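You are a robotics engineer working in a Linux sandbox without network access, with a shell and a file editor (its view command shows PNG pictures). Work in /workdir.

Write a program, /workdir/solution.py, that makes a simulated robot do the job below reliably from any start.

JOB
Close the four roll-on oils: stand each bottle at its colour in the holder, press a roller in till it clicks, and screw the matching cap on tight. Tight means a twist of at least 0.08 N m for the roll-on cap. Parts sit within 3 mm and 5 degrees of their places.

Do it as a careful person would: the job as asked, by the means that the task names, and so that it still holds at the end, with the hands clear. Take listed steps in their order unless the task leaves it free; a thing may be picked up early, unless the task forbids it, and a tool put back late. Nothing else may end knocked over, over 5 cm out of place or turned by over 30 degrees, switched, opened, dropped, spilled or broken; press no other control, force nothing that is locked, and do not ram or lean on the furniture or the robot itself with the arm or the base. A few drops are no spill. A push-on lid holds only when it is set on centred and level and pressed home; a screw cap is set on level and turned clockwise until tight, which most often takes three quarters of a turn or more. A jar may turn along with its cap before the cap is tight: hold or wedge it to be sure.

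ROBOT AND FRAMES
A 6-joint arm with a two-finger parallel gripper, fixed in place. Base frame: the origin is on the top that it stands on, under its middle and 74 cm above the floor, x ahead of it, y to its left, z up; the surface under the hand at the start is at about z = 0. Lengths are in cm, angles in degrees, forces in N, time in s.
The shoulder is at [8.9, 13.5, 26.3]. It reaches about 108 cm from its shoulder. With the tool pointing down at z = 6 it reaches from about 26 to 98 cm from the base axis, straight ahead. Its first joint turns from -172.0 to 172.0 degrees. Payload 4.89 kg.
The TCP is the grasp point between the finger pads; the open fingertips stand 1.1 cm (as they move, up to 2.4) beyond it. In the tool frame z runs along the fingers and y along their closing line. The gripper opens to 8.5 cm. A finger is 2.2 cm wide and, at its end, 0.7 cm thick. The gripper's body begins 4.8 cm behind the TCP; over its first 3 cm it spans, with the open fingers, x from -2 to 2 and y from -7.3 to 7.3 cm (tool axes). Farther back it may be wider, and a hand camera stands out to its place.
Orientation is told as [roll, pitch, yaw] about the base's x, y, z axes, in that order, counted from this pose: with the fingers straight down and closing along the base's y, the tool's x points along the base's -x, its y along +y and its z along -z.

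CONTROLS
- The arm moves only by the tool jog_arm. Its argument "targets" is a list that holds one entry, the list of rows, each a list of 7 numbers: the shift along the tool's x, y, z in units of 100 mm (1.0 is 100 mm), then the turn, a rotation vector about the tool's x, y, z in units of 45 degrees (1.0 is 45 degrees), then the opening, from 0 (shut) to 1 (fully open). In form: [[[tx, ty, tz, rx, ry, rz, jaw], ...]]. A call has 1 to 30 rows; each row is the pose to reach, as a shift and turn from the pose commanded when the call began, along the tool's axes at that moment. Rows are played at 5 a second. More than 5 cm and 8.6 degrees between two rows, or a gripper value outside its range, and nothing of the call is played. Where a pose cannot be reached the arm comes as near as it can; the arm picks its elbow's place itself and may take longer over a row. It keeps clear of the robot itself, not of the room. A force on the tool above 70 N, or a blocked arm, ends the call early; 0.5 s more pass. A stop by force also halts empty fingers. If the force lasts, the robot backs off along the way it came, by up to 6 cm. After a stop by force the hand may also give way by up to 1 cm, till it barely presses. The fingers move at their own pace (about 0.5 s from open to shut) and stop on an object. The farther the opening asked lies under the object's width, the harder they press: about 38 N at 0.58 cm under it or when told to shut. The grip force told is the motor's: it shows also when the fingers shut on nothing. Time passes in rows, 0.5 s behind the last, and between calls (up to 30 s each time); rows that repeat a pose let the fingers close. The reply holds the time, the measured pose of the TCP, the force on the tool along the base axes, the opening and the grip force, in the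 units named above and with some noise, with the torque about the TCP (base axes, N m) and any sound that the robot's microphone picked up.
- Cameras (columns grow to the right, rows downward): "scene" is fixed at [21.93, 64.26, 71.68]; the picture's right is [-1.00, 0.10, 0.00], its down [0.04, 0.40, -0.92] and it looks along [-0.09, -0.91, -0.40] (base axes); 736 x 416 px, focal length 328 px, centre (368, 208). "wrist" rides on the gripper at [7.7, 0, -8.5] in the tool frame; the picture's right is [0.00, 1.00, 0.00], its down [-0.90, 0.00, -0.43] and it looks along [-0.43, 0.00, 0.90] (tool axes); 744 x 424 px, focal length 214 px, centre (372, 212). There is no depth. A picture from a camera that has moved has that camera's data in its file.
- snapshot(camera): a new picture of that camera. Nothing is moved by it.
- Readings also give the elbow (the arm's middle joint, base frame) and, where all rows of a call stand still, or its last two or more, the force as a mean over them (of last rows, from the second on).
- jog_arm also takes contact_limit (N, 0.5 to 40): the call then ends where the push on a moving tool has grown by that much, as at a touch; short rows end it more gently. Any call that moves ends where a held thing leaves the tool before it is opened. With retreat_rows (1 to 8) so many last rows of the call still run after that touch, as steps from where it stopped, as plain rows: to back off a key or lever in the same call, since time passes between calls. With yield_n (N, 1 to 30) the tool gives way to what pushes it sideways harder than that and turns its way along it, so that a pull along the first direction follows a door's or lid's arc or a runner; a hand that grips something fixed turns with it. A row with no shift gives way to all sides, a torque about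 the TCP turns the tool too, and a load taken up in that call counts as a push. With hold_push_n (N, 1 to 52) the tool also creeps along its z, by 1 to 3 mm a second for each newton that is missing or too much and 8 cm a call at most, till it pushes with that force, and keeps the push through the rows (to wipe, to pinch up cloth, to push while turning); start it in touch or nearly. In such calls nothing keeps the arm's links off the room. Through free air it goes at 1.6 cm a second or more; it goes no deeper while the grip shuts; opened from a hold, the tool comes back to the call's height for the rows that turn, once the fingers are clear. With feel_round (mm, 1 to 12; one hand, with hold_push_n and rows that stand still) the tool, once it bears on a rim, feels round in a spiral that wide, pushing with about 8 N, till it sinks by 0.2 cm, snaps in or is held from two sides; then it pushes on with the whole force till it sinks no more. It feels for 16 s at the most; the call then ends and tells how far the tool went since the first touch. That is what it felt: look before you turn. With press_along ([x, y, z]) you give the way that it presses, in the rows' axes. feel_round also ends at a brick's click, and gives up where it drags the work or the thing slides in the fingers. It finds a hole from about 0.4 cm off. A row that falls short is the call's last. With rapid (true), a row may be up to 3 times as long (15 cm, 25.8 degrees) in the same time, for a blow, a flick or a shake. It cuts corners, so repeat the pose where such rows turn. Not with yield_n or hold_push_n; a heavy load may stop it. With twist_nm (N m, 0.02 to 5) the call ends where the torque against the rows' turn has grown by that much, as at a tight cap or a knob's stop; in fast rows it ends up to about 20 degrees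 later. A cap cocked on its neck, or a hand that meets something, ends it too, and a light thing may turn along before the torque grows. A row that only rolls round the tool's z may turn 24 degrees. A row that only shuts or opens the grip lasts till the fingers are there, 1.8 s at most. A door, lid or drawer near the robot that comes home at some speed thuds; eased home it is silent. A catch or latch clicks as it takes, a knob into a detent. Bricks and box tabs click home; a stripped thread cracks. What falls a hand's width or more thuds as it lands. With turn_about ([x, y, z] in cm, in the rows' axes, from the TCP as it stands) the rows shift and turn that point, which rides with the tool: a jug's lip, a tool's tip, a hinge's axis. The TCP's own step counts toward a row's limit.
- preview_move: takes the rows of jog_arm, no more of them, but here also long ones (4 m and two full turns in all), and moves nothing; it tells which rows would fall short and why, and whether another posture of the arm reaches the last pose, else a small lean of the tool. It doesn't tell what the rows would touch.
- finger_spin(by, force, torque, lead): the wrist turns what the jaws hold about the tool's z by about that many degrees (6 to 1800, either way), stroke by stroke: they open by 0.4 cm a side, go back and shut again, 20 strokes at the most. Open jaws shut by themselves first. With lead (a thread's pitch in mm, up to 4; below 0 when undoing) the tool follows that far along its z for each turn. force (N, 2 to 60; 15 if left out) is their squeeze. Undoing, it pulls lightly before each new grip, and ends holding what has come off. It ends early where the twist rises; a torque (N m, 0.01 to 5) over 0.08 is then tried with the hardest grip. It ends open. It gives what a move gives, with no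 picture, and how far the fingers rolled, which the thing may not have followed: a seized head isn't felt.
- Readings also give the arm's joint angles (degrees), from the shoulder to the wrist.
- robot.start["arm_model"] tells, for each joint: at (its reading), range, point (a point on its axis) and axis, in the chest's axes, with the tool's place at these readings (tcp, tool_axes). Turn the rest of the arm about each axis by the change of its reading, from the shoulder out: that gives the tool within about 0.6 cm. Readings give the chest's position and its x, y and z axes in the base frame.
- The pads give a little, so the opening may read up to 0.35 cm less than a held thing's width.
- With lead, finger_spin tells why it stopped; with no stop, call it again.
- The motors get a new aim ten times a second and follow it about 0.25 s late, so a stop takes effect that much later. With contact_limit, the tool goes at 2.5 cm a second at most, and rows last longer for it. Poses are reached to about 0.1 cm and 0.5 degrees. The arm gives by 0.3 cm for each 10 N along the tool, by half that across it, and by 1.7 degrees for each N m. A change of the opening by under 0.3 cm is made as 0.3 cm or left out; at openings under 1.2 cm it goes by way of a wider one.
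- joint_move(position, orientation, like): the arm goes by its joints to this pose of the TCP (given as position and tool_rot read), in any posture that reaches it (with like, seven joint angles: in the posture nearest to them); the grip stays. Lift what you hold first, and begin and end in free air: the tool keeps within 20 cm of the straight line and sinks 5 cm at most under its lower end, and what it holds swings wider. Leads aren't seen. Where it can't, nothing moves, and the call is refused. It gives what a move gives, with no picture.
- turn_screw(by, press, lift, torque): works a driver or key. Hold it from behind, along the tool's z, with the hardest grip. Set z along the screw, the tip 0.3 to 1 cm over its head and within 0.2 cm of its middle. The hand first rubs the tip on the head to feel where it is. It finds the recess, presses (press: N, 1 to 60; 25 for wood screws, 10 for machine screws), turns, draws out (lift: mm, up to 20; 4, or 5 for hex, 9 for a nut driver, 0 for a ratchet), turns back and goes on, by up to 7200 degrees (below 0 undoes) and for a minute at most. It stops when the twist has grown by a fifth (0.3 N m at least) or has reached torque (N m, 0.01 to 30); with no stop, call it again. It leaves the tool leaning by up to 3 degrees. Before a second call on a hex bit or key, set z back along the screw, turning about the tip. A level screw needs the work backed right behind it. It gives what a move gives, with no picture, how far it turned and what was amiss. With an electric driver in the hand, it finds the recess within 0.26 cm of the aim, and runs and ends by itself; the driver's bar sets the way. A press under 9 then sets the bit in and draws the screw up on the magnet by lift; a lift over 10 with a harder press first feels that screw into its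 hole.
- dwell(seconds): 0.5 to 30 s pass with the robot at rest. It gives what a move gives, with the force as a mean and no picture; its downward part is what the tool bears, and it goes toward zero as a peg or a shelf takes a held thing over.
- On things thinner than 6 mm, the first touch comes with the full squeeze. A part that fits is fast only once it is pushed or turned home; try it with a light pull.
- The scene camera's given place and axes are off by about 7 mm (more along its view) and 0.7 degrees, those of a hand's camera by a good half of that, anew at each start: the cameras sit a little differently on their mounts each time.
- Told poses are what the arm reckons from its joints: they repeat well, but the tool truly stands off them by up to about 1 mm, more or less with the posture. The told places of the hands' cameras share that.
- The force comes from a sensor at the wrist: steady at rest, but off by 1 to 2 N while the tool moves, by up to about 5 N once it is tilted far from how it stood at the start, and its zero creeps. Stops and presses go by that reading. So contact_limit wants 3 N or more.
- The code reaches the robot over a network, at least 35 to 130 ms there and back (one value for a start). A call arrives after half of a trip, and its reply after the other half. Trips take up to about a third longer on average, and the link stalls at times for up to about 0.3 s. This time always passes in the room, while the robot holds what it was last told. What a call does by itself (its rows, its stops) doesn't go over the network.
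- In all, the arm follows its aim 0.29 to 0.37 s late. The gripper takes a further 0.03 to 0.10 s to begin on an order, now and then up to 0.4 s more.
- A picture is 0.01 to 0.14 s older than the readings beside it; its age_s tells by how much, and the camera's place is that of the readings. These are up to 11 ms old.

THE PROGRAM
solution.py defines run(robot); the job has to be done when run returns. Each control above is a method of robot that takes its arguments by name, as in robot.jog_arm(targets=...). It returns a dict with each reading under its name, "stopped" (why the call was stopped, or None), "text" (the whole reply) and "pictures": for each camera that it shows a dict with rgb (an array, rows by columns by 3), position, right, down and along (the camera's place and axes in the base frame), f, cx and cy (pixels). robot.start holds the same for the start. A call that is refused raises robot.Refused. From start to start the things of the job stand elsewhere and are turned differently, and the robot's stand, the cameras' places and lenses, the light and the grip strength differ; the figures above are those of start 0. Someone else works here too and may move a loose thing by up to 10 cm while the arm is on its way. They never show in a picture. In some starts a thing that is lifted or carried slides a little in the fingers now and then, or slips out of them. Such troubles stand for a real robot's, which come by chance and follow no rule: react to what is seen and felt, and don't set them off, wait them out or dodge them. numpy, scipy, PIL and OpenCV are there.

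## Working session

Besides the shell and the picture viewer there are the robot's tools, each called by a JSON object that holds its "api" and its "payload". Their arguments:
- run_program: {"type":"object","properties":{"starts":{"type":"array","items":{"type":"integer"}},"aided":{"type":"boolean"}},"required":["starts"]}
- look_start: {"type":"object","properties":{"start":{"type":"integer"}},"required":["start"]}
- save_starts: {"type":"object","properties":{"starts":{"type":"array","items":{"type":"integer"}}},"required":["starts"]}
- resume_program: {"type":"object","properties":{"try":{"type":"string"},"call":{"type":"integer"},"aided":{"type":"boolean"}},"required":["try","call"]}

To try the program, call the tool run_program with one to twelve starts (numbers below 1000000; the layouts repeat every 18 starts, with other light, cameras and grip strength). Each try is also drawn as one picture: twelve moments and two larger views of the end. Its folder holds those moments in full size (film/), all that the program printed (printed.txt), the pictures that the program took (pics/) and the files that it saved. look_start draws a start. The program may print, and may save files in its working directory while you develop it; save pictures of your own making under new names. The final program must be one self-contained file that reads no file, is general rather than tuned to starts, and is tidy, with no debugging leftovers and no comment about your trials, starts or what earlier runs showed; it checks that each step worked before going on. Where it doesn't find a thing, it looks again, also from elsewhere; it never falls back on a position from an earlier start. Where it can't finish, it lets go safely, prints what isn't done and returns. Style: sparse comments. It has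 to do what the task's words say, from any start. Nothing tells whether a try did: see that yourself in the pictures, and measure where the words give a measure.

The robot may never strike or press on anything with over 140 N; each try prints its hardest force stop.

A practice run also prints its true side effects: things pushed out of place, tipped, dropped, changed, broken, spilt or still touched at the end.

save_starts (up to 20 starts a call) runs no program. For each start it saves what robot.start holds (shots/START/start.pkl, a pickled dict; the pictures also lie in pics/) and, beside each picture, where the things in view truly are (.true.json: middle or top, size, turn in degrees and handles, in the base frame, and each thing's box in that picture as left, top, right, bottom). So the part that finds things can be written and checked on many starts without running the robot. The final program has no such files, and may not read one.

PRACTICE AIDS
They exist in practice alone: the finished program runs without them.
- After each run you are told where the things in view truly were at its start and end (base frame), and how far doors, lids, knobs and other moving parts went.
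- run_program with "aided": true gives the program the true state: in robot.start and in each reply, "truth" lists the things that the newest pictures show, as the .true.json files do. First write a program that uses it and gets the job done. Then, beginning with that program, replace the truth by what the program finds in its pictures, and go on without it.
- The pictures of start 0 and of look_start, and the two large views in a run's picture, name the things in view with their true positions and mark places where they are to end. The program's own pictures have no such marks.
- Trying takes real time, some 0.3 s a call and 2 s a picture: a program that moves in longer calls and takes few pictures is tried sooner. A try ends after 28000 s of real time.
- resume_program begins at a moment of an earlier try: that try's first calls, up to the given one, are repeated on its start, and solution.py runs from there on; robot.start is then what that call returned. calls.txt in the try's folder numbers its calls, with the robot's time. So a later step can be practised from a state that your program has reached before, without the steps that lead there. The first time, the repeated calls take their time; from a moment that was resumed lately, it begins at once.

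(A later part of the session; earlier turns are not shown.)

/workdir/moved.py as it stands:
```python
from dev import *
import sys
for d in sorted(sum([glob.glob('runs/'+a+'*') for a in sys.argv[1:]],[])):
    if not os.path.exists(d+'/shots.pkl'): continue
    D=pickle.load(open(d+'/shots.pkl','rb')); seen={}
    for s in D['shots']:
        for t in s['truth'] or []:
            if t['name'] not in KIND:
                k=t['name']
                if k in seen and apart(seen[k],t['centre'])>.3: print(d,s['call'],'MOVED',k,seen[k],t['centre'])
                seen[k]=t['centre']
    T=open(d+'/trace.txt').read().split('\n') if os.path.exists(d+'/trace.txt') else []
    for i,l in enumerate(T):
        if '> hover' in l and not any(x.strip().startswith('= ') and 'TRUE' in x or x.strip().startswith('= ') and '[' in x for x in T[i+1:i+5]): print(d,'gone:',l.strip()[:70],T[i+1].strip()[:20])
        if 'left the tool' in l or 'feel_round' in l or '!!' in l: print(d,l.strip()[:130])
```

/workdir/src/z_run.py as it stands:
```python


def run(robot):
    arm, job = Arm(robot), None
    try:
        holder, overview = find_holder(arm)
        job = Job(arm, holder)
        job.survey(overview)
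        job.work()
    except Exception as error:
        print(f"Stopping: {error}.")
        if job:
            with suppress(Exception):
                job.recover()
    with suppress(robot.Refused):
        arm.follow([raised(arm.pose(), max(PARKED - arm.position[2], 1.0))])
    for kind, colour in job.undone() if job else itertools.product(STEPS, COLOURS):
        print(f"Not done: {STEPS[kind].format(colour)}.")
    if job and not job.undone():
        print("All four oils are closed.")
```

{"api": "run_program", "payload": {"starts": [20,23,24,26,31,34,35,33], "aided": true}}

```text
start 20: the program ran to its end; ended at 1144 s after 569 calls; force stops 0; side effects: none; picture: runs/018_start20/film.png
truly, at the start (base frame, cm): roll-on bottle middle [75.3, -23.3, 3.5], turned 169.0 degrees; roll-on bottle middle [64.5, -35.1, 3.5], turned -87.0 degrees; roll-on bottle middle [57.9, -12.6, 3.5], turned 103.0 degrees; roll-on bottle middle [82.5, -35.4, 3.5], turned 60.0 degrees; roller fitment middle [55.5, -34.5, 0.7], turned 97.0 degrees; roll-on cap middle [27.4, -21.8, 1.2], turned 70.0 degrees; roller fitment middle [17.5, -35.0, 0.7], turned -25.0 degrees; roll-on cap middle [66.8, -25.9, 1.7], turned 154.0 degrees; roller fitment middle [45.4, -34.9, 0.7], turned -163.0 degrees; roll-on cap middle [41.5, -16.8, 1.2], turned -128.0 degrees; roller fitment middle [35.8, -19.3, 0.7], turned -20.0 degrees; roll-on cap middle [53.5, -20.2, 1.2], turned -151.0 degrees; roller block middle [25.5, -32.0, 0.9], turned 180.0 degrees; roll-on leaflet middle [47.3, -55.8, 13.3], turned 178.0 degrees
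truly, at the end (base frame, cm): roll-on bottle middle [59.3, -29.0, 4.1], turned 92.0 degrees; roll-on bottle middle [53.1, -29.0, 4.1], turned -178.0 degrees; roll-on bottle middle [46.9, -29.0, 4.1], turned 1.0 degrees; roll-on bottle middle [40.7, -29.0, 4.1], turned 1.0 degrees; roll-on cap middle [59.3, -29.0, 7.9], turned -23.0 degrees; roll-on cap middle [53.1, -29.0, 7.9], turned -107.0 degrees; roll-on cap middle [46.9, -29.0, 7.9], turned -52.0 degrees; roll-on cap middle [40.7, -29.0, 7.9], turned 130.0 degrees; roll-on leaflet middle [47.3, -55.8, 13.3], turned 178.0 degrees; roller block middle [25.5, -32.0, 0.9], turned 180.0 degrees
All four oils are closed.
END time 1144.3 cpu 13 calls 569 pics 43

start 23: the program ran to its end; ended at 1147 s after 611 calls; force stops 0; side effects: none; picture: runs/018_start23/film.png
truly, at the start (base frame, cm): roll-on bottle middle [78.8, -3.5, 3.5], turned 89.0 degrees; roll-on bottle middle [76.8, -17.7, 3.5], turned -177.0 degrees; roll-on bottle middle [70.2, -31.2, 3.5], turned 55.0 degrees; roll-on bottle middle [77.7, -26.1, 3.5], turned -155.0 degrees; roller fitment middle [59.7, -32.1, 0.7], turned -177.0 degrees; roll-on cap middle [48.8, -1.3, 1.2], turned -142.0 degrees; roller fitment middle [37.7, -22.6, 0.7], turned -10.0 degrees; roll-on cap middle [76.0, -11.0, 1.2], turned -143.0 degrees; roller fitment middle [60.9, -18.3, 0.7], turned 121.0 degrees; roll-on cap middle [63.2, -11.5, 1.2], turned -89.0 degrees; roller fitment middle [47.2, -32.1, 0.7], turned 45.0 degrees; roll-on cap middle [50.1, -13.0, 1.2], turned -32.0 degrees; roll-on leaflet middle [45.5, -47.6, 13.3], turned 175.0 degrees; roller block middle [30.5, -27.0, 0.9], turned 180.0 degrees
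truly, at the end (base frame, cm): roll-on bottle middle [64.3, -24.0, 4.1], turned 1.0 degrees; roll-on bottle middle [58.1, -24.0, 4.1], turned 91.0 degrees; roll-on bottle middle [51.9, -24.0, 4.1], turned 1.0 degrees; roll-on bottle middle [45.7, -24.0, 4.1], turned -179.0 degrees; roll-on cap middle [64.3, -24.0, 7.9], turned -50.0 degrees; roll-on cap middle [58.1, -24.0, 7.9], turned -104.0 degrees; roll-on cap middle [51.9, -24.0, 7.9], turned -73.0 degrees; roll-on cap middle [45.7, -24.0, 7.9], turned -76.0 degrees; roll-on leaflet middle [45.5, -47.6, 13.3], turned 175.0 degrees; roller block middle [30.5, -27.0, 0.9], turned 180.0 degrees
Trying again: the fingers shut to 0.0 cm instead of on the roller.
All four oils are closed.
END time 1147.2 cpu 20 calls 611 pics 50

start 24: the program ran to its end; ended at 1089 s after 536 calls; force stops 0; side effects: none; picture: runs/018_start24/film.png
truly, at the start (base frame, cm): roll-on bottle middle [74.7, -27.8, 3.5], turned -22.0 degrees; roll-on bottle middle [64.1, -31.5, 3.5], turned -21.0 degrees; roll-on bottle middle [73.1, -20.7, 3.5], turned -123.0 degrees; roll-on bottle middle [88.7, -29.6, 3.5], turned 156.0 degrees; roller fitment middle [63.5, -7.8, 0.7], turned 72.0 degrees; roll-on cap middle [36.3, -11.1, 1.2], turned -141.0 degrees; roller fitment middle [43.9, -7.0, 0.7], turned 21.0 degrees; roll-on cap middle [65.4, -15.2, 1.2], turned -154.0 degrees; roll-on cap middle [40.2, -16.4, 1.2], turned 13.0 degrees; roll-on cap middle [50.9, -11.6, 1.2], turned 36.0 degrees
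truly, at the end (base frame, cm): roll-on bottle middle [64.3, -24.0, 4.1], turned -89.0 degrees; roll-on bottle middle [58.1, -24.0, 4.1], turned -89.0 degrees; roll-on bottle middle [51.9, -24.0, 4.1], turned -179.0 degrees; roll-on bottle middle [45.7, -24.0, 4.1], turned 92.0 degrees; roll-on cap middle [64.3, -24.0, 7.9], turned -106.0 degrees; roll-on cap middle [58.1, -24.0, 7.9], turned -74.0 degrees; roll-on cap middle [51.9, -24.0, 7.9], turned -46.0 degrees; roll-on cap middle [45.7, -24.0, 7.9], turned -102.0 degrees; roll-on leaflet middle [52.3, -50.9, 13.3], turned 178.0 degrees; roller block middle [30.5, -27.0, 0.9], turned 180.0 degrees
All four oils are closed.
END time 1088.5 cpu 10 calls 536 pics 40

start 26: the program ran to its end; ended at 1108 s after 574 calls; force stops 0; side effects: none; picture: runs/018_start26/film.png
truly, at the start (base frame, cm): roll-on bottle middle [87.9, -35.7, 3.5], turned -88.0 degrees; roll-on bottle middle [69.2, -34.7, 3.5], turned 129.0 degrees; roll-on bottle middle [64.6, -25.9, 3.5], turned 39.0 degrees; roll-on bottle middle [70.8, -24.5, 3.5], turned -51.0 degrees; roller fitment middle [55.8, -35.1, 0.7], turned 6.0 degrees; roll-on cap middle [39.0, -19.9, 1.2], turned 27.0 degrees; roller fitment middle [34.3, -25.9, 0.7], turned -105.0 degrees; roll-on cap middle [47.9, -4.8, 1.2], turned 136.0 degrees; roll-on cap middle [62.6, -11.9, 1.2], turned -147.0 degrees; roller fitment middle [26.2, -18.4, 0.7], turned 171.0 degrees; roll-on cap middle [61.1, -18.3, 1.2], turned 145.0 degrees; roller block middle [25.5, -32.0, 0.9], turned 180.0 degrees; roll-on leaflet middle [52.8, -55.4, 13.3], turned 176.0 degrees
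truly, at the end (base frame, cm): roll-on bottle middle [59.3, -29.0, 4.1], turned -179.0 degrees; roll-on bottle middle [53.1, -29.0, 4.1], turned 91.0 degrees; roll-on bottle middle [46.9, -29.0, 4.1], turned -88.0 degrees; roll-on bottle middle [40.7, -29.0, 4.1], turned -91.0 degrees; roll-on cap middle [59.3, -29.0, 7.9], turned -78.0 degrees; roll-on cap middle [53.1, -29.0, 7.9], turned -46.0 degrees; roll-on cap middle [46.9, -29.0, 7.9], turned -103.0 degrees; roll-on cap middle [40.7, -29.0, 7.9], turned 136.0 degrees; roll-on leaflet middle [52.8, -55.4, 13.3], turned 176.0 degrees; roller block middle [25.5, -32.0, 0.9], turned 180.0 degrees
Trying again: the pink bottle bears too soon; it may have slid in the fingers.
All four oils are closed.
END time 1107.8 cpu 12 calls 574 pics 45

start 31: the program ran to its end; ended at 1065 s after 543 calls; force stops 0; side effects: none; picture: runs/018_start31/film.png
truly, at the start (base frame, cm): roll-on bottle middle [35.0, -66.5, 3.5], turned -45.0 degrees; roll-on bottle middle [11.3, -67.4, 3.5], turned -169.0 degrees; roll-on bottle middle [23.1, -71.6, 3.5], turned 90.0 degrees; roll-on bottle middle [14.2, -79.9, 3.5], turned 15.0 degrees; roller fitment middle [34.0, -24.4, 0.7], turned -141.0 degrees; roll-on cap middle [29.3, -30.4, 1.2], turned -37.0 degrees; roller fitment middle [28.0, -36.2, 0.7], turned 176.0 degrees; roll-on cap middle [44.8, -46.0, 1.2], turned -31.0 degrees; roller fitment middle [37.6, -38.6, 0.7], turned 46.0 degrees; roll-on cap middle [35.5, -43.6, 1.2], turned -93.0 degrees; roller fitment middle [12.4, -52.4, 0.7], turned 1.0 degrees; roll-on cap middle [32.9, -49.8, 1.2], turned 123.0 degrees; roll-on leaflet middle [-5.4, -57.3, 13.3], turned 92.0 degrees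; roller block middle [17.8, -25.3, 0.9], turned 90.0 degrees
truly, at the end (base frame, cm): roll-on bottle middle [21.0, -59.3, 4.1], turned -178.0 degrees; roll-on bottle middle [21.0, -53.1, 4.1], turned 91.0 degrees; roll-on bottle middle [21.0, -46.9, 4.1], turned 1.0 degrees; roll-on bottle middle [21.0, -40.7, 4.1], turned -88.0 degrees; roll-on cap middle [21.0, -59.3, 7.9], turned 171.0 degrees; roll-on cap middle [21.0, -53.1, 7.9], turned 169.0 degrees; roll-on cap middle [21.0, -46.9, 7.9], turned -162.0 degrees; roll-on cap middle [21.0, -40.7, 7.9], turned 165.0 degrees; roll-on leaflet middle [-5.4, -57.3, 13.3], turned 92.0 degrees; roller block middle [17.8, -25.3, 0.9], turned 90.0 degrees
All four oils are closed.
END time 1064.7 cpu 10 calls 543 pics 41

start 34: the program ran to its end; ended at 1052 s after 527 calls; force stops 0; side effects: none; picture: runs/018_start34/film.png
truly, at the start (base frame, cm): roll-on bottle middle [93.4, -10.1, 3.5], turned -16.0 degrees; roll-on bottle middle [74.4, -34.2, 3.5], turned 80.0 degrees; roll-on bottle middle [66.2, -13.1, 3.5], turned -70.0 degrees; roll-on bottle middle [81.3, -38.0, 3.5], turned 20.0 degrees; roller fitment middle [51.5, -5.3, 0.7], turned 12.0 degrees; roll-on cap middle [40.4, -15.7, 1.2], turned 14.0 degrees; roller fitment middle [32.3, -18.6, 0.7], turned 0.0 degrees; roll-on cap middle [68.2, -7.3, 1.2], turned -49.0 degrees; roller fitment middle [52.5, -17.4, 0.7], turned 141.0 degrees; roll-on cap middle [57.2, -6.7, 1.2], turned 157.0 degrees; roller fitment middle [38.4, -34.4, 0.7], turned -131.0 degrees; roll-on cap middle [59.9, -13.0, 1.2], turned -127.0 degrees; roller block middle [28.3, -25.9, 0.9], turned 175.0 degrees; roll-on leaflet middle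 [53.7, -49.2, 13.3], turned 175.0 degrees
truly, at the end (base frame, cm): roll-on bottle middle [64.3, -24.0, 4.1], turned -88.0 degrees; roll-on bottle middle [58.1, -24.0, 4.1], turned 1.0 degrees; roll-on bottle middle [51.9, -24.0, 4.1], turned -179.0 degrees; roll-on bottle middle [45.7, -24.0, 4.1], turned 2.0 degrees; roll-on cap middle [64.3, -24.0, 7.9], turned 10.0 degrees; roll-on cap middle [58.1, -24.0, 7.9], turned -73.0 degrees; roll-on cap middle [51.9, -24.0, 7.9], turned -73.0 degrees; roll-on cap middle [45.7, -24.0, 7.9], turned -123.0 degrees; roll-on leaflet middle [53.7, -49.2, 13.3], turned 175.0 degrees; roller block middle [28.3, -25.9, 0.9], turned 175.0 degrees
All four oils are closed.
END time 1051.6 cpu 10 calls 527 pics 40

start 35: the program ran to its end; ended at 1151 s after 561 calls; force stops 0; side effects: none; picture: runs/018_start35/film.png
truly, at the start (base frame, cm): roll-on bottle middle [35.2, -79.4, 3.5], turned 5.0 degrees; roll-on bottle middle [29.6, -55.1, 3.5], turned -82.0 degrees; roll-on bottle middle [35.1, -74.2, 3.5], turned 83.0 degrees; roll-on bottle middle [16.6, -73.1, 3.5], turned 16.0 degrees; roller fitment middle [38.2, -39.4, 0.7], turned -76.0 degrees; roll-on cap middle [31.0, -47.4, 1.2], turned 45.0 degrees; roller fitment middle [27.5, -32.4, 0.7], turned 107.0 degrees; roll-on cap middle [35.8, -62.2, 1.2], turned -137.0 degrees; roller fitment middle [15.2, -41.8, 0.7], turned 98.0 degrees; roll-on cap middle [31.9, -35.0, 1.2], turned 9.0 degrees; roller fitment middle [16.7, -37.7, 0.7], turned 163.0 degrees; roll-on cap middle [29.0, -62.0, 1.2], turned -84.0 degrees; roller block middle [17.8, -25.3, 0.9], turned 90.0 degrees
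truly, at the end (base frame, cm): roll-on bottle middle [21.0, -59.3, 4.1], turned -88.0 degrees; roll-on bottle middle [21.0, -53.1, 4.1], turned -179.0 degrees; roll-on bottle middle [21.0, -46.9, 4.1], turned 1.0 degrees; roll-on bottle middle [21.0, -40.7, 4.1], turned -89.0 degrees; roll-on cap middle [21.0, -59.3, 7.9], turned 146.0 degrees; roll-on cap middle [21.0, -53.1, 7.9], turned 171.0 degrees; roll-on cap middle [21.0, -46.9, 7.9], turned 142.0 degrees; roll-on cap middle [21.0, -40.7, 7.9], turned -160.0 degrees; roll-on leaflet middle [-1.3, -54.2, 13.3], turned 95.0 degrees; roller block middle [17.8, -25.3, 0.9], turned 90.0 degrees
All four oils are closed.
END time 1150.6 cpu 13 calls 561 pics 43

start 33: the program ran to its end; ended at 1021 s after 517 calls; force stops 0; side effects: none; picture: runs/018_start33/film.png
truly, at the start (base frame, cm): roll-on bottle middle [83.1, -28.1, 3.5], turned 146.0 degrees; roll-on bottle middle [67.2, -38.3, 3.5], turned 123.0 degrees; roll-on bottle middle [76.6, -19.3, 3.5], turned 85.0 degrees; roll-on bottle middle [74.5, -27.6, 3.5], turned -24.0 degrees; roller fitment middle [26.8, -22.4, 0.7], turned -132.0 degrees; roll-on cap middle [52.6, -3.9, 1.2], turned 127.0 degrees; roller fitment middle [19.1, -34.9, 0.7], turned -167.0 degrees; roll-on cap middle [61.0, -7.5, 1.2], turned -145.0 degrees; roller fitment middle [35.0, -25.9, 0.7], turned 1.0 degrees; roll-on cap middle [55.9, -16.2, 1.2], turned -129.0 degrees; roller fitment middle [39.4, -20.9, 0.7], turned -173.0 degrees; roll-on cap middle [50.0, -20.4, 1.2], turned -166.0 degrees; roller block middle [30.5, -34.1, 0.9], turned -147.0 degrees; roll-on leaflet middle [62.5, -54.8, 13.3], turned 177.0 degrees
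truly, at the end (base frame, cm): roll-on bottle middle [64.3, -29.0, 4.1], turned 91.0 degrees; roll-on bottle middle [58.1, -29.0, 4.1], turned 91.0 degrees; roll-on bottle middle [51.9, -29.0, 4.1], turned 2.0 degrees; roll-on bottle middle [45.7, -29.0, 4.1], turned -89.0 degrees; roll-on cap middle [64.3, -29.0, 7.9], turned -78.0 degrees; roll-on cap middle [58.1, -29.0, 7.9], turned -51.0 degrees; roll-on cap middle [51.9, -29.0, 7.9], turned -73.0 degrees; roll-on cap middle [45.7, -29.0, 7.9], turned -75.0 degrees; roll-on leaflet middle [62.5, -54.8, 13.3], turned 177.0 degrees; roller block middle [30.5, -34.1, 0.9], turned -147.0 degrees
All four oils are closed.
END time 1020.6 cpu 11 calls 517 pics 40
```

```bash
cd /workdir && ls && wc -l src/*.py && cat build.sh && python3 moved.py 018
```

```text
build.sh
core.py
dev.py
exp1.py
exp2.py
exp3.py
exp4.py
layouts.py
lib0.py
moved.py
pics
runs
shots
show.py
solution.py
src
src_v1
src_v2
start0
t1.py
t10.py
t11.py
t12.py
t13.py
t14.py
t15.py
t16.py
t17.py
t18.py
t19.py
t2.py
t20.py
t21.py
t22.py
t23.py
t24.py
t25.py
t26.py
t27.py
t28.py
t3.py
t4.py
t5.py
t6.py
t7.py
t8.py
t9.py
tmp
   57 src/a_base.py
  111 src/b_view.py
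  118 src/c_holder.py
  247 src/d_parts.py
  208 src/e_bench.py
  162 src/m_arm.py
  284 src/n_hand.py
  363 src/o_job.py
   69 src/z_dev.py
   23 src/z_drop.py
   20 src/z_run.py
    8 src/z_undo.py
   11 src/z_x.py
 1681 total
#!/bin/bash
# build.sh [extra ...]: solution.py = core + z_run + extras
cd /workdir; cat src/[a-y]_*.py > core.py; cat core.py src/z_run.py "$@" > solution.py; python3 -c "import ast;ast.parse(open('solution.py').read())"
runs/018_start20 #100 jog_arm {'hold_push_n': 8, 'feel_round': 3} [53.03, -29.11, 6.51] [9.4, 1.5, 5.9] 2.4 None ['mean force: [0.97, 0.56, 6.84]',
runs/018_start23 #75 jog_arm {'hold_push_n': 8, 'feel_round': 3} [57.94, -24.05, 6.6] [2.1, 0.4, 0.1] 2.4 stopped in row 10: it sank and bears agai
runs/018_start23 gone: > hover roller[47.21 -32.25 0.75] y474 t97 r0.88 Grip(0,0,1.4) #160 look
runs/018_start23 !! 243 Trouble('the fingers shut to 0.0 cm instead of on the roller')
runs/018_start24 #468 jog_arm {'hold_push_n': 8, 'feel_round': 3} [58.07, -24.03, 10.47] [0.3, 0.8, 1.4] 2.27 stopped in row 10: it sank and bears 
runs/018_start24 #526 jog_arm {'hold_push_n': 8, 'feel_round': 3} [51.84, -23.93, 10.49] [0.8, -0.2, 1.4] 2.27 stopped in row 10: it sank and bears
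runs/018_start26 !! 35 Trouble('the pink bottle bears too soon; it may have slid in the fingers')
runs/018_start26 gone: > hover roller[45.33 -22.50 0.75] y24 t97 r0.92 Grip(-105,0,1.4) #306 look
runs/018_start26 #511 jog_arm {'hold_push_n': 8, 'feel_round': 3} [59.23, -28.82, 10.33] [-0.8, -0.1, 7.3] 2.27 None ['mean force: [-1.08, -0.67, 7
runs/018_start31 #39 jog_arm {'hold_push_n': 8, 'feel_round': 3} [20.84, -46.93, 6.13] [1.5, 0.9, 0.8] 2.41 stopped in row 10: it sank and bears ag
runs/018_start31 gone: > hover roller[33.98 -24.44 1.10] y0 t0 r0.60 Grip(-62,0,1.4) #110 look
runs/018_start31 #368 jog_arm {'hold_push_n': 8, 'feel_round': 3} [20.97, -40.6, 10.48] [-0.1, -0.3, 0.8] 2.29 stopped in row 10: it sank and bears
runs/018_start31 #533 jog_arm {'hold_push_n': 8, 'feel_round': 3} [20.79, -46.87, 10.4] [0.6, 0.4, 1.1] 2.29 stopped in row 10: it sank and bears a
runs/018_start35 gone: > hover roller[16.79 -37.44 1.10] y0 t0 r0.80 Grip(-34,0,1.4) #103 look
runs/018_start35 #389 jog_arm {'hold_push_n': 8, 'feel_round': 3} [21.02, -46.82, 10.38] [0.4, -0.1, 0.7] 2.32 stopped in row 10: it sank and bears
runs/018_start35 #447 jog_arm {'hold_push_n': 8, 'feel_round': 3} [20.97, -52.88, 10.3] [0.6, -3.0, 4.9] 2.28 None ['mean force: [-0.69, 0.52, 6.53
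```

```bash
cd /workdir && cat src/a_base.py src/b_view.py src/c_holder.py
```

```text
"""Close four roll-on oils: bottles into the holder, rollers pressed in, caps screwed on.

Lengths are in cm and angles in degrees, in the base frame unless said otherwise.
"""
import itertools
from contextlib import suppress
from dataclasses import dataclass, replace
from functools import lru_cache

import cv2
import numpy as np
from scipy.optimize import least_squares
from scipy.spatial.transform import Rotation

UP = np.array([0.0, 0.0, 1.0])
TOOL_DOWN = np.diag([-1.0, 1.0, -1.0])

# name: (hue, half the hue range, least saturation)
HUES = {"orange": (33, 20, 0.30), "green": (133, 32, 0.17), "purple": (267, 27, 0.17),
        "pink": (338, 32, 0.11), "blue": (210, 20, 0.30)}
COLOURS = ("orange", "green", "pink", "purple")


def unit(v):
    v = np.asarray(v, float)
    return v / np.linalg.norm(v, axis=-1, keepdims=True)


def wrap(angle, period=360.0):
    return (angle + period / 2) % period - period / 2


def heading(yaw):
    return np.array([np.cos(np.radians(yaw)), np.sin(np.radians(yaw)), 0.0])


def bearing(v):
    return float(np.degrees(np.arctan2(v[1], v[0])))


def at_height(p, z):
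    return np.array([p[0], p[1], z], float)


def apart(p, q):
    return float(np.hypot(p[0] - q[0], p[1] - q[1]))


def turn(vector):
    return Rotation.from_rotvec(vector, degrees=True).as_matrix()


def tool(yaw, lean=0.0):
    """Tool axes. At yaw 0 the camera is on the -x side; a lean above 0 brings it on top."""
    return turn([0, 0, yaw]) @ turn([0, lean, 0]) @ TOOL_DOWN


# ---------------------------------------------------------------- pictures

class View:
    """A white-balanced picture with its camera.

    `mount` corrects the told camera pose; `tips` are corners of the two fingertips.
    """

    def __init__(self, picture, mount, tips=None):
        self.f = float(picture["f"])
        self.centre = np.array([picture["cx"], picture["cy"]]) - 0.5
        self.told_position = np.array(picture["position"], float)
        self.told_axes = np.column_stack([picture[k] for k in ("right", "down", "along")])
        self.tips = tips
        self.set_mount(mount)
        rgb = np.asarray(picture["rgb"], np.float32)[:, :, :3]
        small = cv2.resize(rgb, None, fx=0.25, fy=0.25, interpolation=cv2.INTER_AREA).reshape(-1, 3)
        grey = small.mean(1)
        low, high = np.percentile(grey, [15, 50])
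        dark = small[(grey >= low) & (grey <= high)] + 1.0
        cast = np.median(dark / dark.mean(1, keepdims=True), 0)
        # clipped highlights carry no cast
        fade = np.clip((255.0 - rgb.min(2, keepdims=True)) / 40.0, 0, 1)
        self.rgb = (rgb * (1 + (1 / cast - 1) * fade)).astype(np.float32)
        self.size = np.array(rgb.shape[1::-1])
        self._maps = {}

    def set_mount(self, mount):
        self.position = self.told_position + self.told_axes @ mount[:3]
        self.axes = self.told_axes @ turn(mount[3:])

    def project(self, points):
        local = (np.asarray(points) - self.position) @ self.axes
        return self.centre + self.f * local[..., :2] / np.maximum(local[..., 2:], 0.5)

    def cast(self, pixel, z):
        """Where the pixel's ray meets the height z, or None."""
        ray = self.axes @ np.append((np.asarray(pixel) - self.centre) / self.f, 1.0)
        if ray[2] > -0.2 * np.linalg.norm(ray):
            return None
        return self.position + ray * (z - self.position[2]) / ray[2]

    def shows(self, pixels, margin=2.0):
        """Which pixels are in the picture and clear of the gripper."""
        u, v = pixels[..., 0], pixels[..., 1]
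        ok = (u > margin) & (v > margin) & (u < self.size[0] - 1 - margin) & (v < self.size[1] - 1 - margin)
        if self.tips is None:
            return ok
        tips = self.project(self.tips)
        middle, inner = tips[:, 0].mean(), np.abs(tips[:, 0] - tips[:, 0].mean()).min()
        side = np.abs(u - middle)
        top = tips[:, 1].min() + 0.45 * np.clip(side - inner - 25, 0, 240)
        return ok & ((v < top - margin) | ((side < inner - margin) & (v < tips[:, 1].min() + 80)))

    def map(self, name):
        """Brightness ("white"), how much of a named colour there is, or pink that may be washed out ("pale")."""
        if name not in self._maps:
            r, g, b = self.rgb.transpose(2, 0, 1)
            if name == "white":
                found = (r + g + b) / 3
            elif name == "pale":
                found = self.map("pink") + 0.4 * self.map("white")
            else:
                hue = np.radians(HUES[name][0])
                found = (r - (g + b) / 2) * np.cos(hue) + 0.866 * (g - b) * np.sin(hue)
            self._maps[name] = np.ascontiguousarray(found, np.float32)
        return self._maps[name]

    def mask(self, name):
        if "hsv" not in self._maps:
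            self._maps["hsv"] = cv2.cvtColor(cv2.GaussianBlur(self.rgb, (0, 0), 0.8), cv2.COLOR_RGB2HSV)
        if ("mask", name) not in self._maps:
            h, s, v = self._maps["hsv"].transpose(2, 0, 1)
            hue, spread, least = HUES[name]
            found = (np.abs(wrap(h - hue)) < spread) & (s > least) & (s * v > 13)
            self._maps["mask", name] = found.astype(np.uint8)
        return self._maps["mask", name]

    def blobs(self, mask, z):
        """Middle and area of each patch of the mask, as if it lay at height z."""
        _, _, stats, middles = cv2.connectedComponentsWithStats(mask)
        found = []
        for (*_, count), pixel in zip(stats[1:], middles[1:]):
            point = self.cast(pixel, z) if count >= 8 else None
            if point is not None:
                depth = (point - self.position) @ self.axes[:, 2]
                found.append((point, count * depth ** 3 / self.f ** 2 / (self.position[2] - z)))
        return found


def sample(image, pixels):
    flat = np.asarray(pixels, np.float32).reshape(-1, 1, 2)
    values = [cv2.remap(image, flat[i:i + 30000], None, cv2.INTER_LINEAR, borderMode=cv2.BORDER_REPLICATE)
              for i in range(0, len(flat), 30000)]
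    return np.concatenate(values).reshape(pixels.shape[:-1] + image.shape[2:])


def find_edges(image, pixels, normals, reach):
    """Offset along each normal to where the image falls most steeply, and the size of that fall."""
    steps = np.arange(-reach - 2.0, reach + 2.01, 0.5)
    along = normals[:, ::-1] * [1, -1]
    lines = pixels[:, None] + steps[:, None] * normals[:, None]
    profile = sum(sample(image, lines + k * along[:, None]) for k in (-0.8, 0, 0.8)) / 3
    fall = profile[:, :-4] + profile[:, 1:-3] - profile[:, 3:-1] - profile[:, 4:]
    steps = steps[2:-2]
    best = np.argmax((fall * (1 - 0.25 * (steps / (reach + 1)) ** 2))[:, 1:-1], 1) + 1
    before, peak, after = (fall[np.arange(len(best)), best + k] for k in (-1, 0, 1))
    shift = np.clip(0.5 * (before - after) / np.minimum(before - 2 * peak + after, -1e-6), -1, 1)
    return steps[best] + 0.5 * shift, peak / 2


# ---------------------------------------------------------------- the holder

HOLDER_HALF = (12.5, 3.5)
HOLDER_TOP = 3.0
PITCH = 6.2
LABEL_HALF = (2.0, 0.85)
LABEL_OFF = 2.15
POCKET_HALF = 1.25
POCKET_OFF = -0.5
SLOTS = (np.arange(4) - 1.5) * PITCH


@dataclass
class Holder:
    """Its x runs along the row of pockets, its y toward the colour labels."""
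    x: float
    y: float
    yaw: float
    colours: tuple

    def place(self, local):
        return np.asarray(local, float) @ turn([0, 0, self.yaw]).T + [self.x, self.y, 0.0]

    def local(self, points):
        return (np.asarray(points, float) - [self.x, self.y, 0.0]) @ turn([0, 0, self.yaw])

    def pocket(self, colour):
        return self.place([SLOTS[self.colours.index(colour)], POCKET_OFF, 0.0])

    def covers(self, point, margin=0.0):
        return bool(np.all(np.abs(self.local(point)[:2]) < np.add(HOLDER_HALF, margin)))


def rectangle(x, y, half_x, half_y, z, step=0.35):
    """Points on a level rectangle's sides, with their outward directions."""
    points, outward = [], []
    for (nx, ny), half, out in (((1, 0), half_y, half_x), ((0, 1), half_x, half_y)):
        for sign, s in itertools.product((1, -1), np.linspace(0.3 - half, half - 0.3, int(2 * half / step))):
            points.append([x + nx * sign * out + ny * s, y + ny * sign * out + nx * s, z])
            outward.append([nx * sign, ny * sign, 0.0])
    return np.array(points), np.array(outward)


def rate_holder(view, holder):
    """How well a holder with this pose fits the picture, and its colours in order."""
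    spots = [[(s + d, LABEL_OFF, HOLDER_TOP) for d in (-1.2, 0, 1.2)] for s in SLOTS]
    labels = view.project(holder.place(spots))
    if not view.shows(labels).all():
        return 0.0, None
    amounts = {c: sample(view.mask(c).astype(np.float32), labels).mean(1) for c in COLOURS}
    order = max(itertools.permutations(COLOURS), key=lambda o: sum(amounts[c][i] for i, c in enumerate(o)))
    top = [(x, y, HOLDER_TOP) for x in (-PITCH, 0, PITCH) for y in (-2.3, -0.5)]
    around = [(x, y, 0.0) for x in (-9, -3, 3, 9) for y in (-7.0, 6.5)]
    light, dark = (sample(view.map("white"), view.project(holder.place(p))) for p in (top, around))
    plate = np.mean(light > 1.3 * np.median(dark))
    return plate * sum(amounts[c][i] for i, c in enumerate(order)) / 4, order


def spot_holder(view):
    """The holder by its row of labels, with its rating."""
    marks = [(c, p) for c in COLOURS for p, area in view.blobs(view.mask(c), HOLDER_TOP) if 2.5 < area < 15]
    best = (0.0, None)
    for (c1, p), (c2, q) in itertools.permutations(marks, 2):
        steps = round(apart(p, q) / PITCH)
        if c1 == c2 or not 2 <= steps <= 3 or abs(apart(p, q) / steps / PITCH - 1) > 0.1:
            continue
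        yaw = bearing(q - p)
        for first in range(4 - steps):
            middle = (p + q) / 2 - heading(yaw) * (SLOTS[first] + steps * PITCH / 2) - heading(yaw + 90) * LABEL_OFF
            holder = Holder(middle[0], middle[1], yaw, COLOURS)
            rating, holder.colours = rate_holder(view, holder)
            if rating > best[0]:
                best = (rating, holder)
    return best


HOLDER_EDGES = [rectangle(s, LABEL_OFF, *LABEL_HALF, HOLDER_TOP) for s in SLOTS]
HOLDER_EDGES.append(rectangle(0, 0, *HOLDER_HALF, HOLDER_TOP))


def holder_edges(view, holder, reach):
    """Model points on the labels' and the top's edges, and where the picture has them."""
    found = []
    for index, (points, outward) in enumerate(HOLDER_EDGES):
        pixels = view.project(holder.place(points))
        along = unit(view.project(holder.place(points + 0.05 * np.cross(outward, UP))) - pixels)
        normals = along[:, ::-1] * [1, -1]
        out = view.project(holder.place(points + 0.05 * outward)) - pixels
        normals *= np.sign(np.sum(normals * out, 1, keepdims=True))
        label = index < 4
        offsets, falls = find_edges(view.map(holder.colours[index] if label else "white"), pixels, normals, reach)
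        ok = view.shows(pixels, reach + 2) & (falls > (8 if label else 20))
        found.append((points[ok], (pixels + offsets[:, None] * normals)[ok], normals[ok], np.full(ok.sum(), label)))
    return [np.concatenate(column) for column in zip(*found)]


def fit_holder(views, holder, mount, calibrate=False):
    """Refines the holder's pose, and with `calibrate` the camera's mount; also gives the misfit in pixels."""
    first = np.array([holder.x, holder.y, holder.yaw, *mount, 0.0, 0.0])
    firmness = np.array([0.1, 0.1, 0.1, *[3.0 if calibrate else 1e3] * 6, 1.0, 1.0])
    state = first.copy()

    def misfit(x, edges):
        moved, rows = Holder(*x[:3], holder.colours), []
        for view, (points, pixels, normals, label) in zip(views, edges):
            view.set_mount(x[3:9])
            rows.append(np.sum((view.project(moved.place(points)) - pixels) * normals, 1) + np.where(label, *x[9:]))
        return np.concatenate(rows + [(x - first) * firmness])

    for reach in (9, 5, 3, 2) if calibrate else (5, 3, 2):
        for view in views:
            view.set_mount(state[3:9])
        edges = [holder_edges(view, Holder(*state[:3], holder.colours), reach) for view in views]
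        state = least_squares(misfit, state, args=(edges,), loss="soft_l1", f_scale=0.3, max_nfev=25).x
    errors = np.abs(misfit(state, edges)[:-len(state)])
    return Holder(*state[:3], holder.colours), state[3:9], np.median(errors) if len(errors) > 60 else np.inf
```

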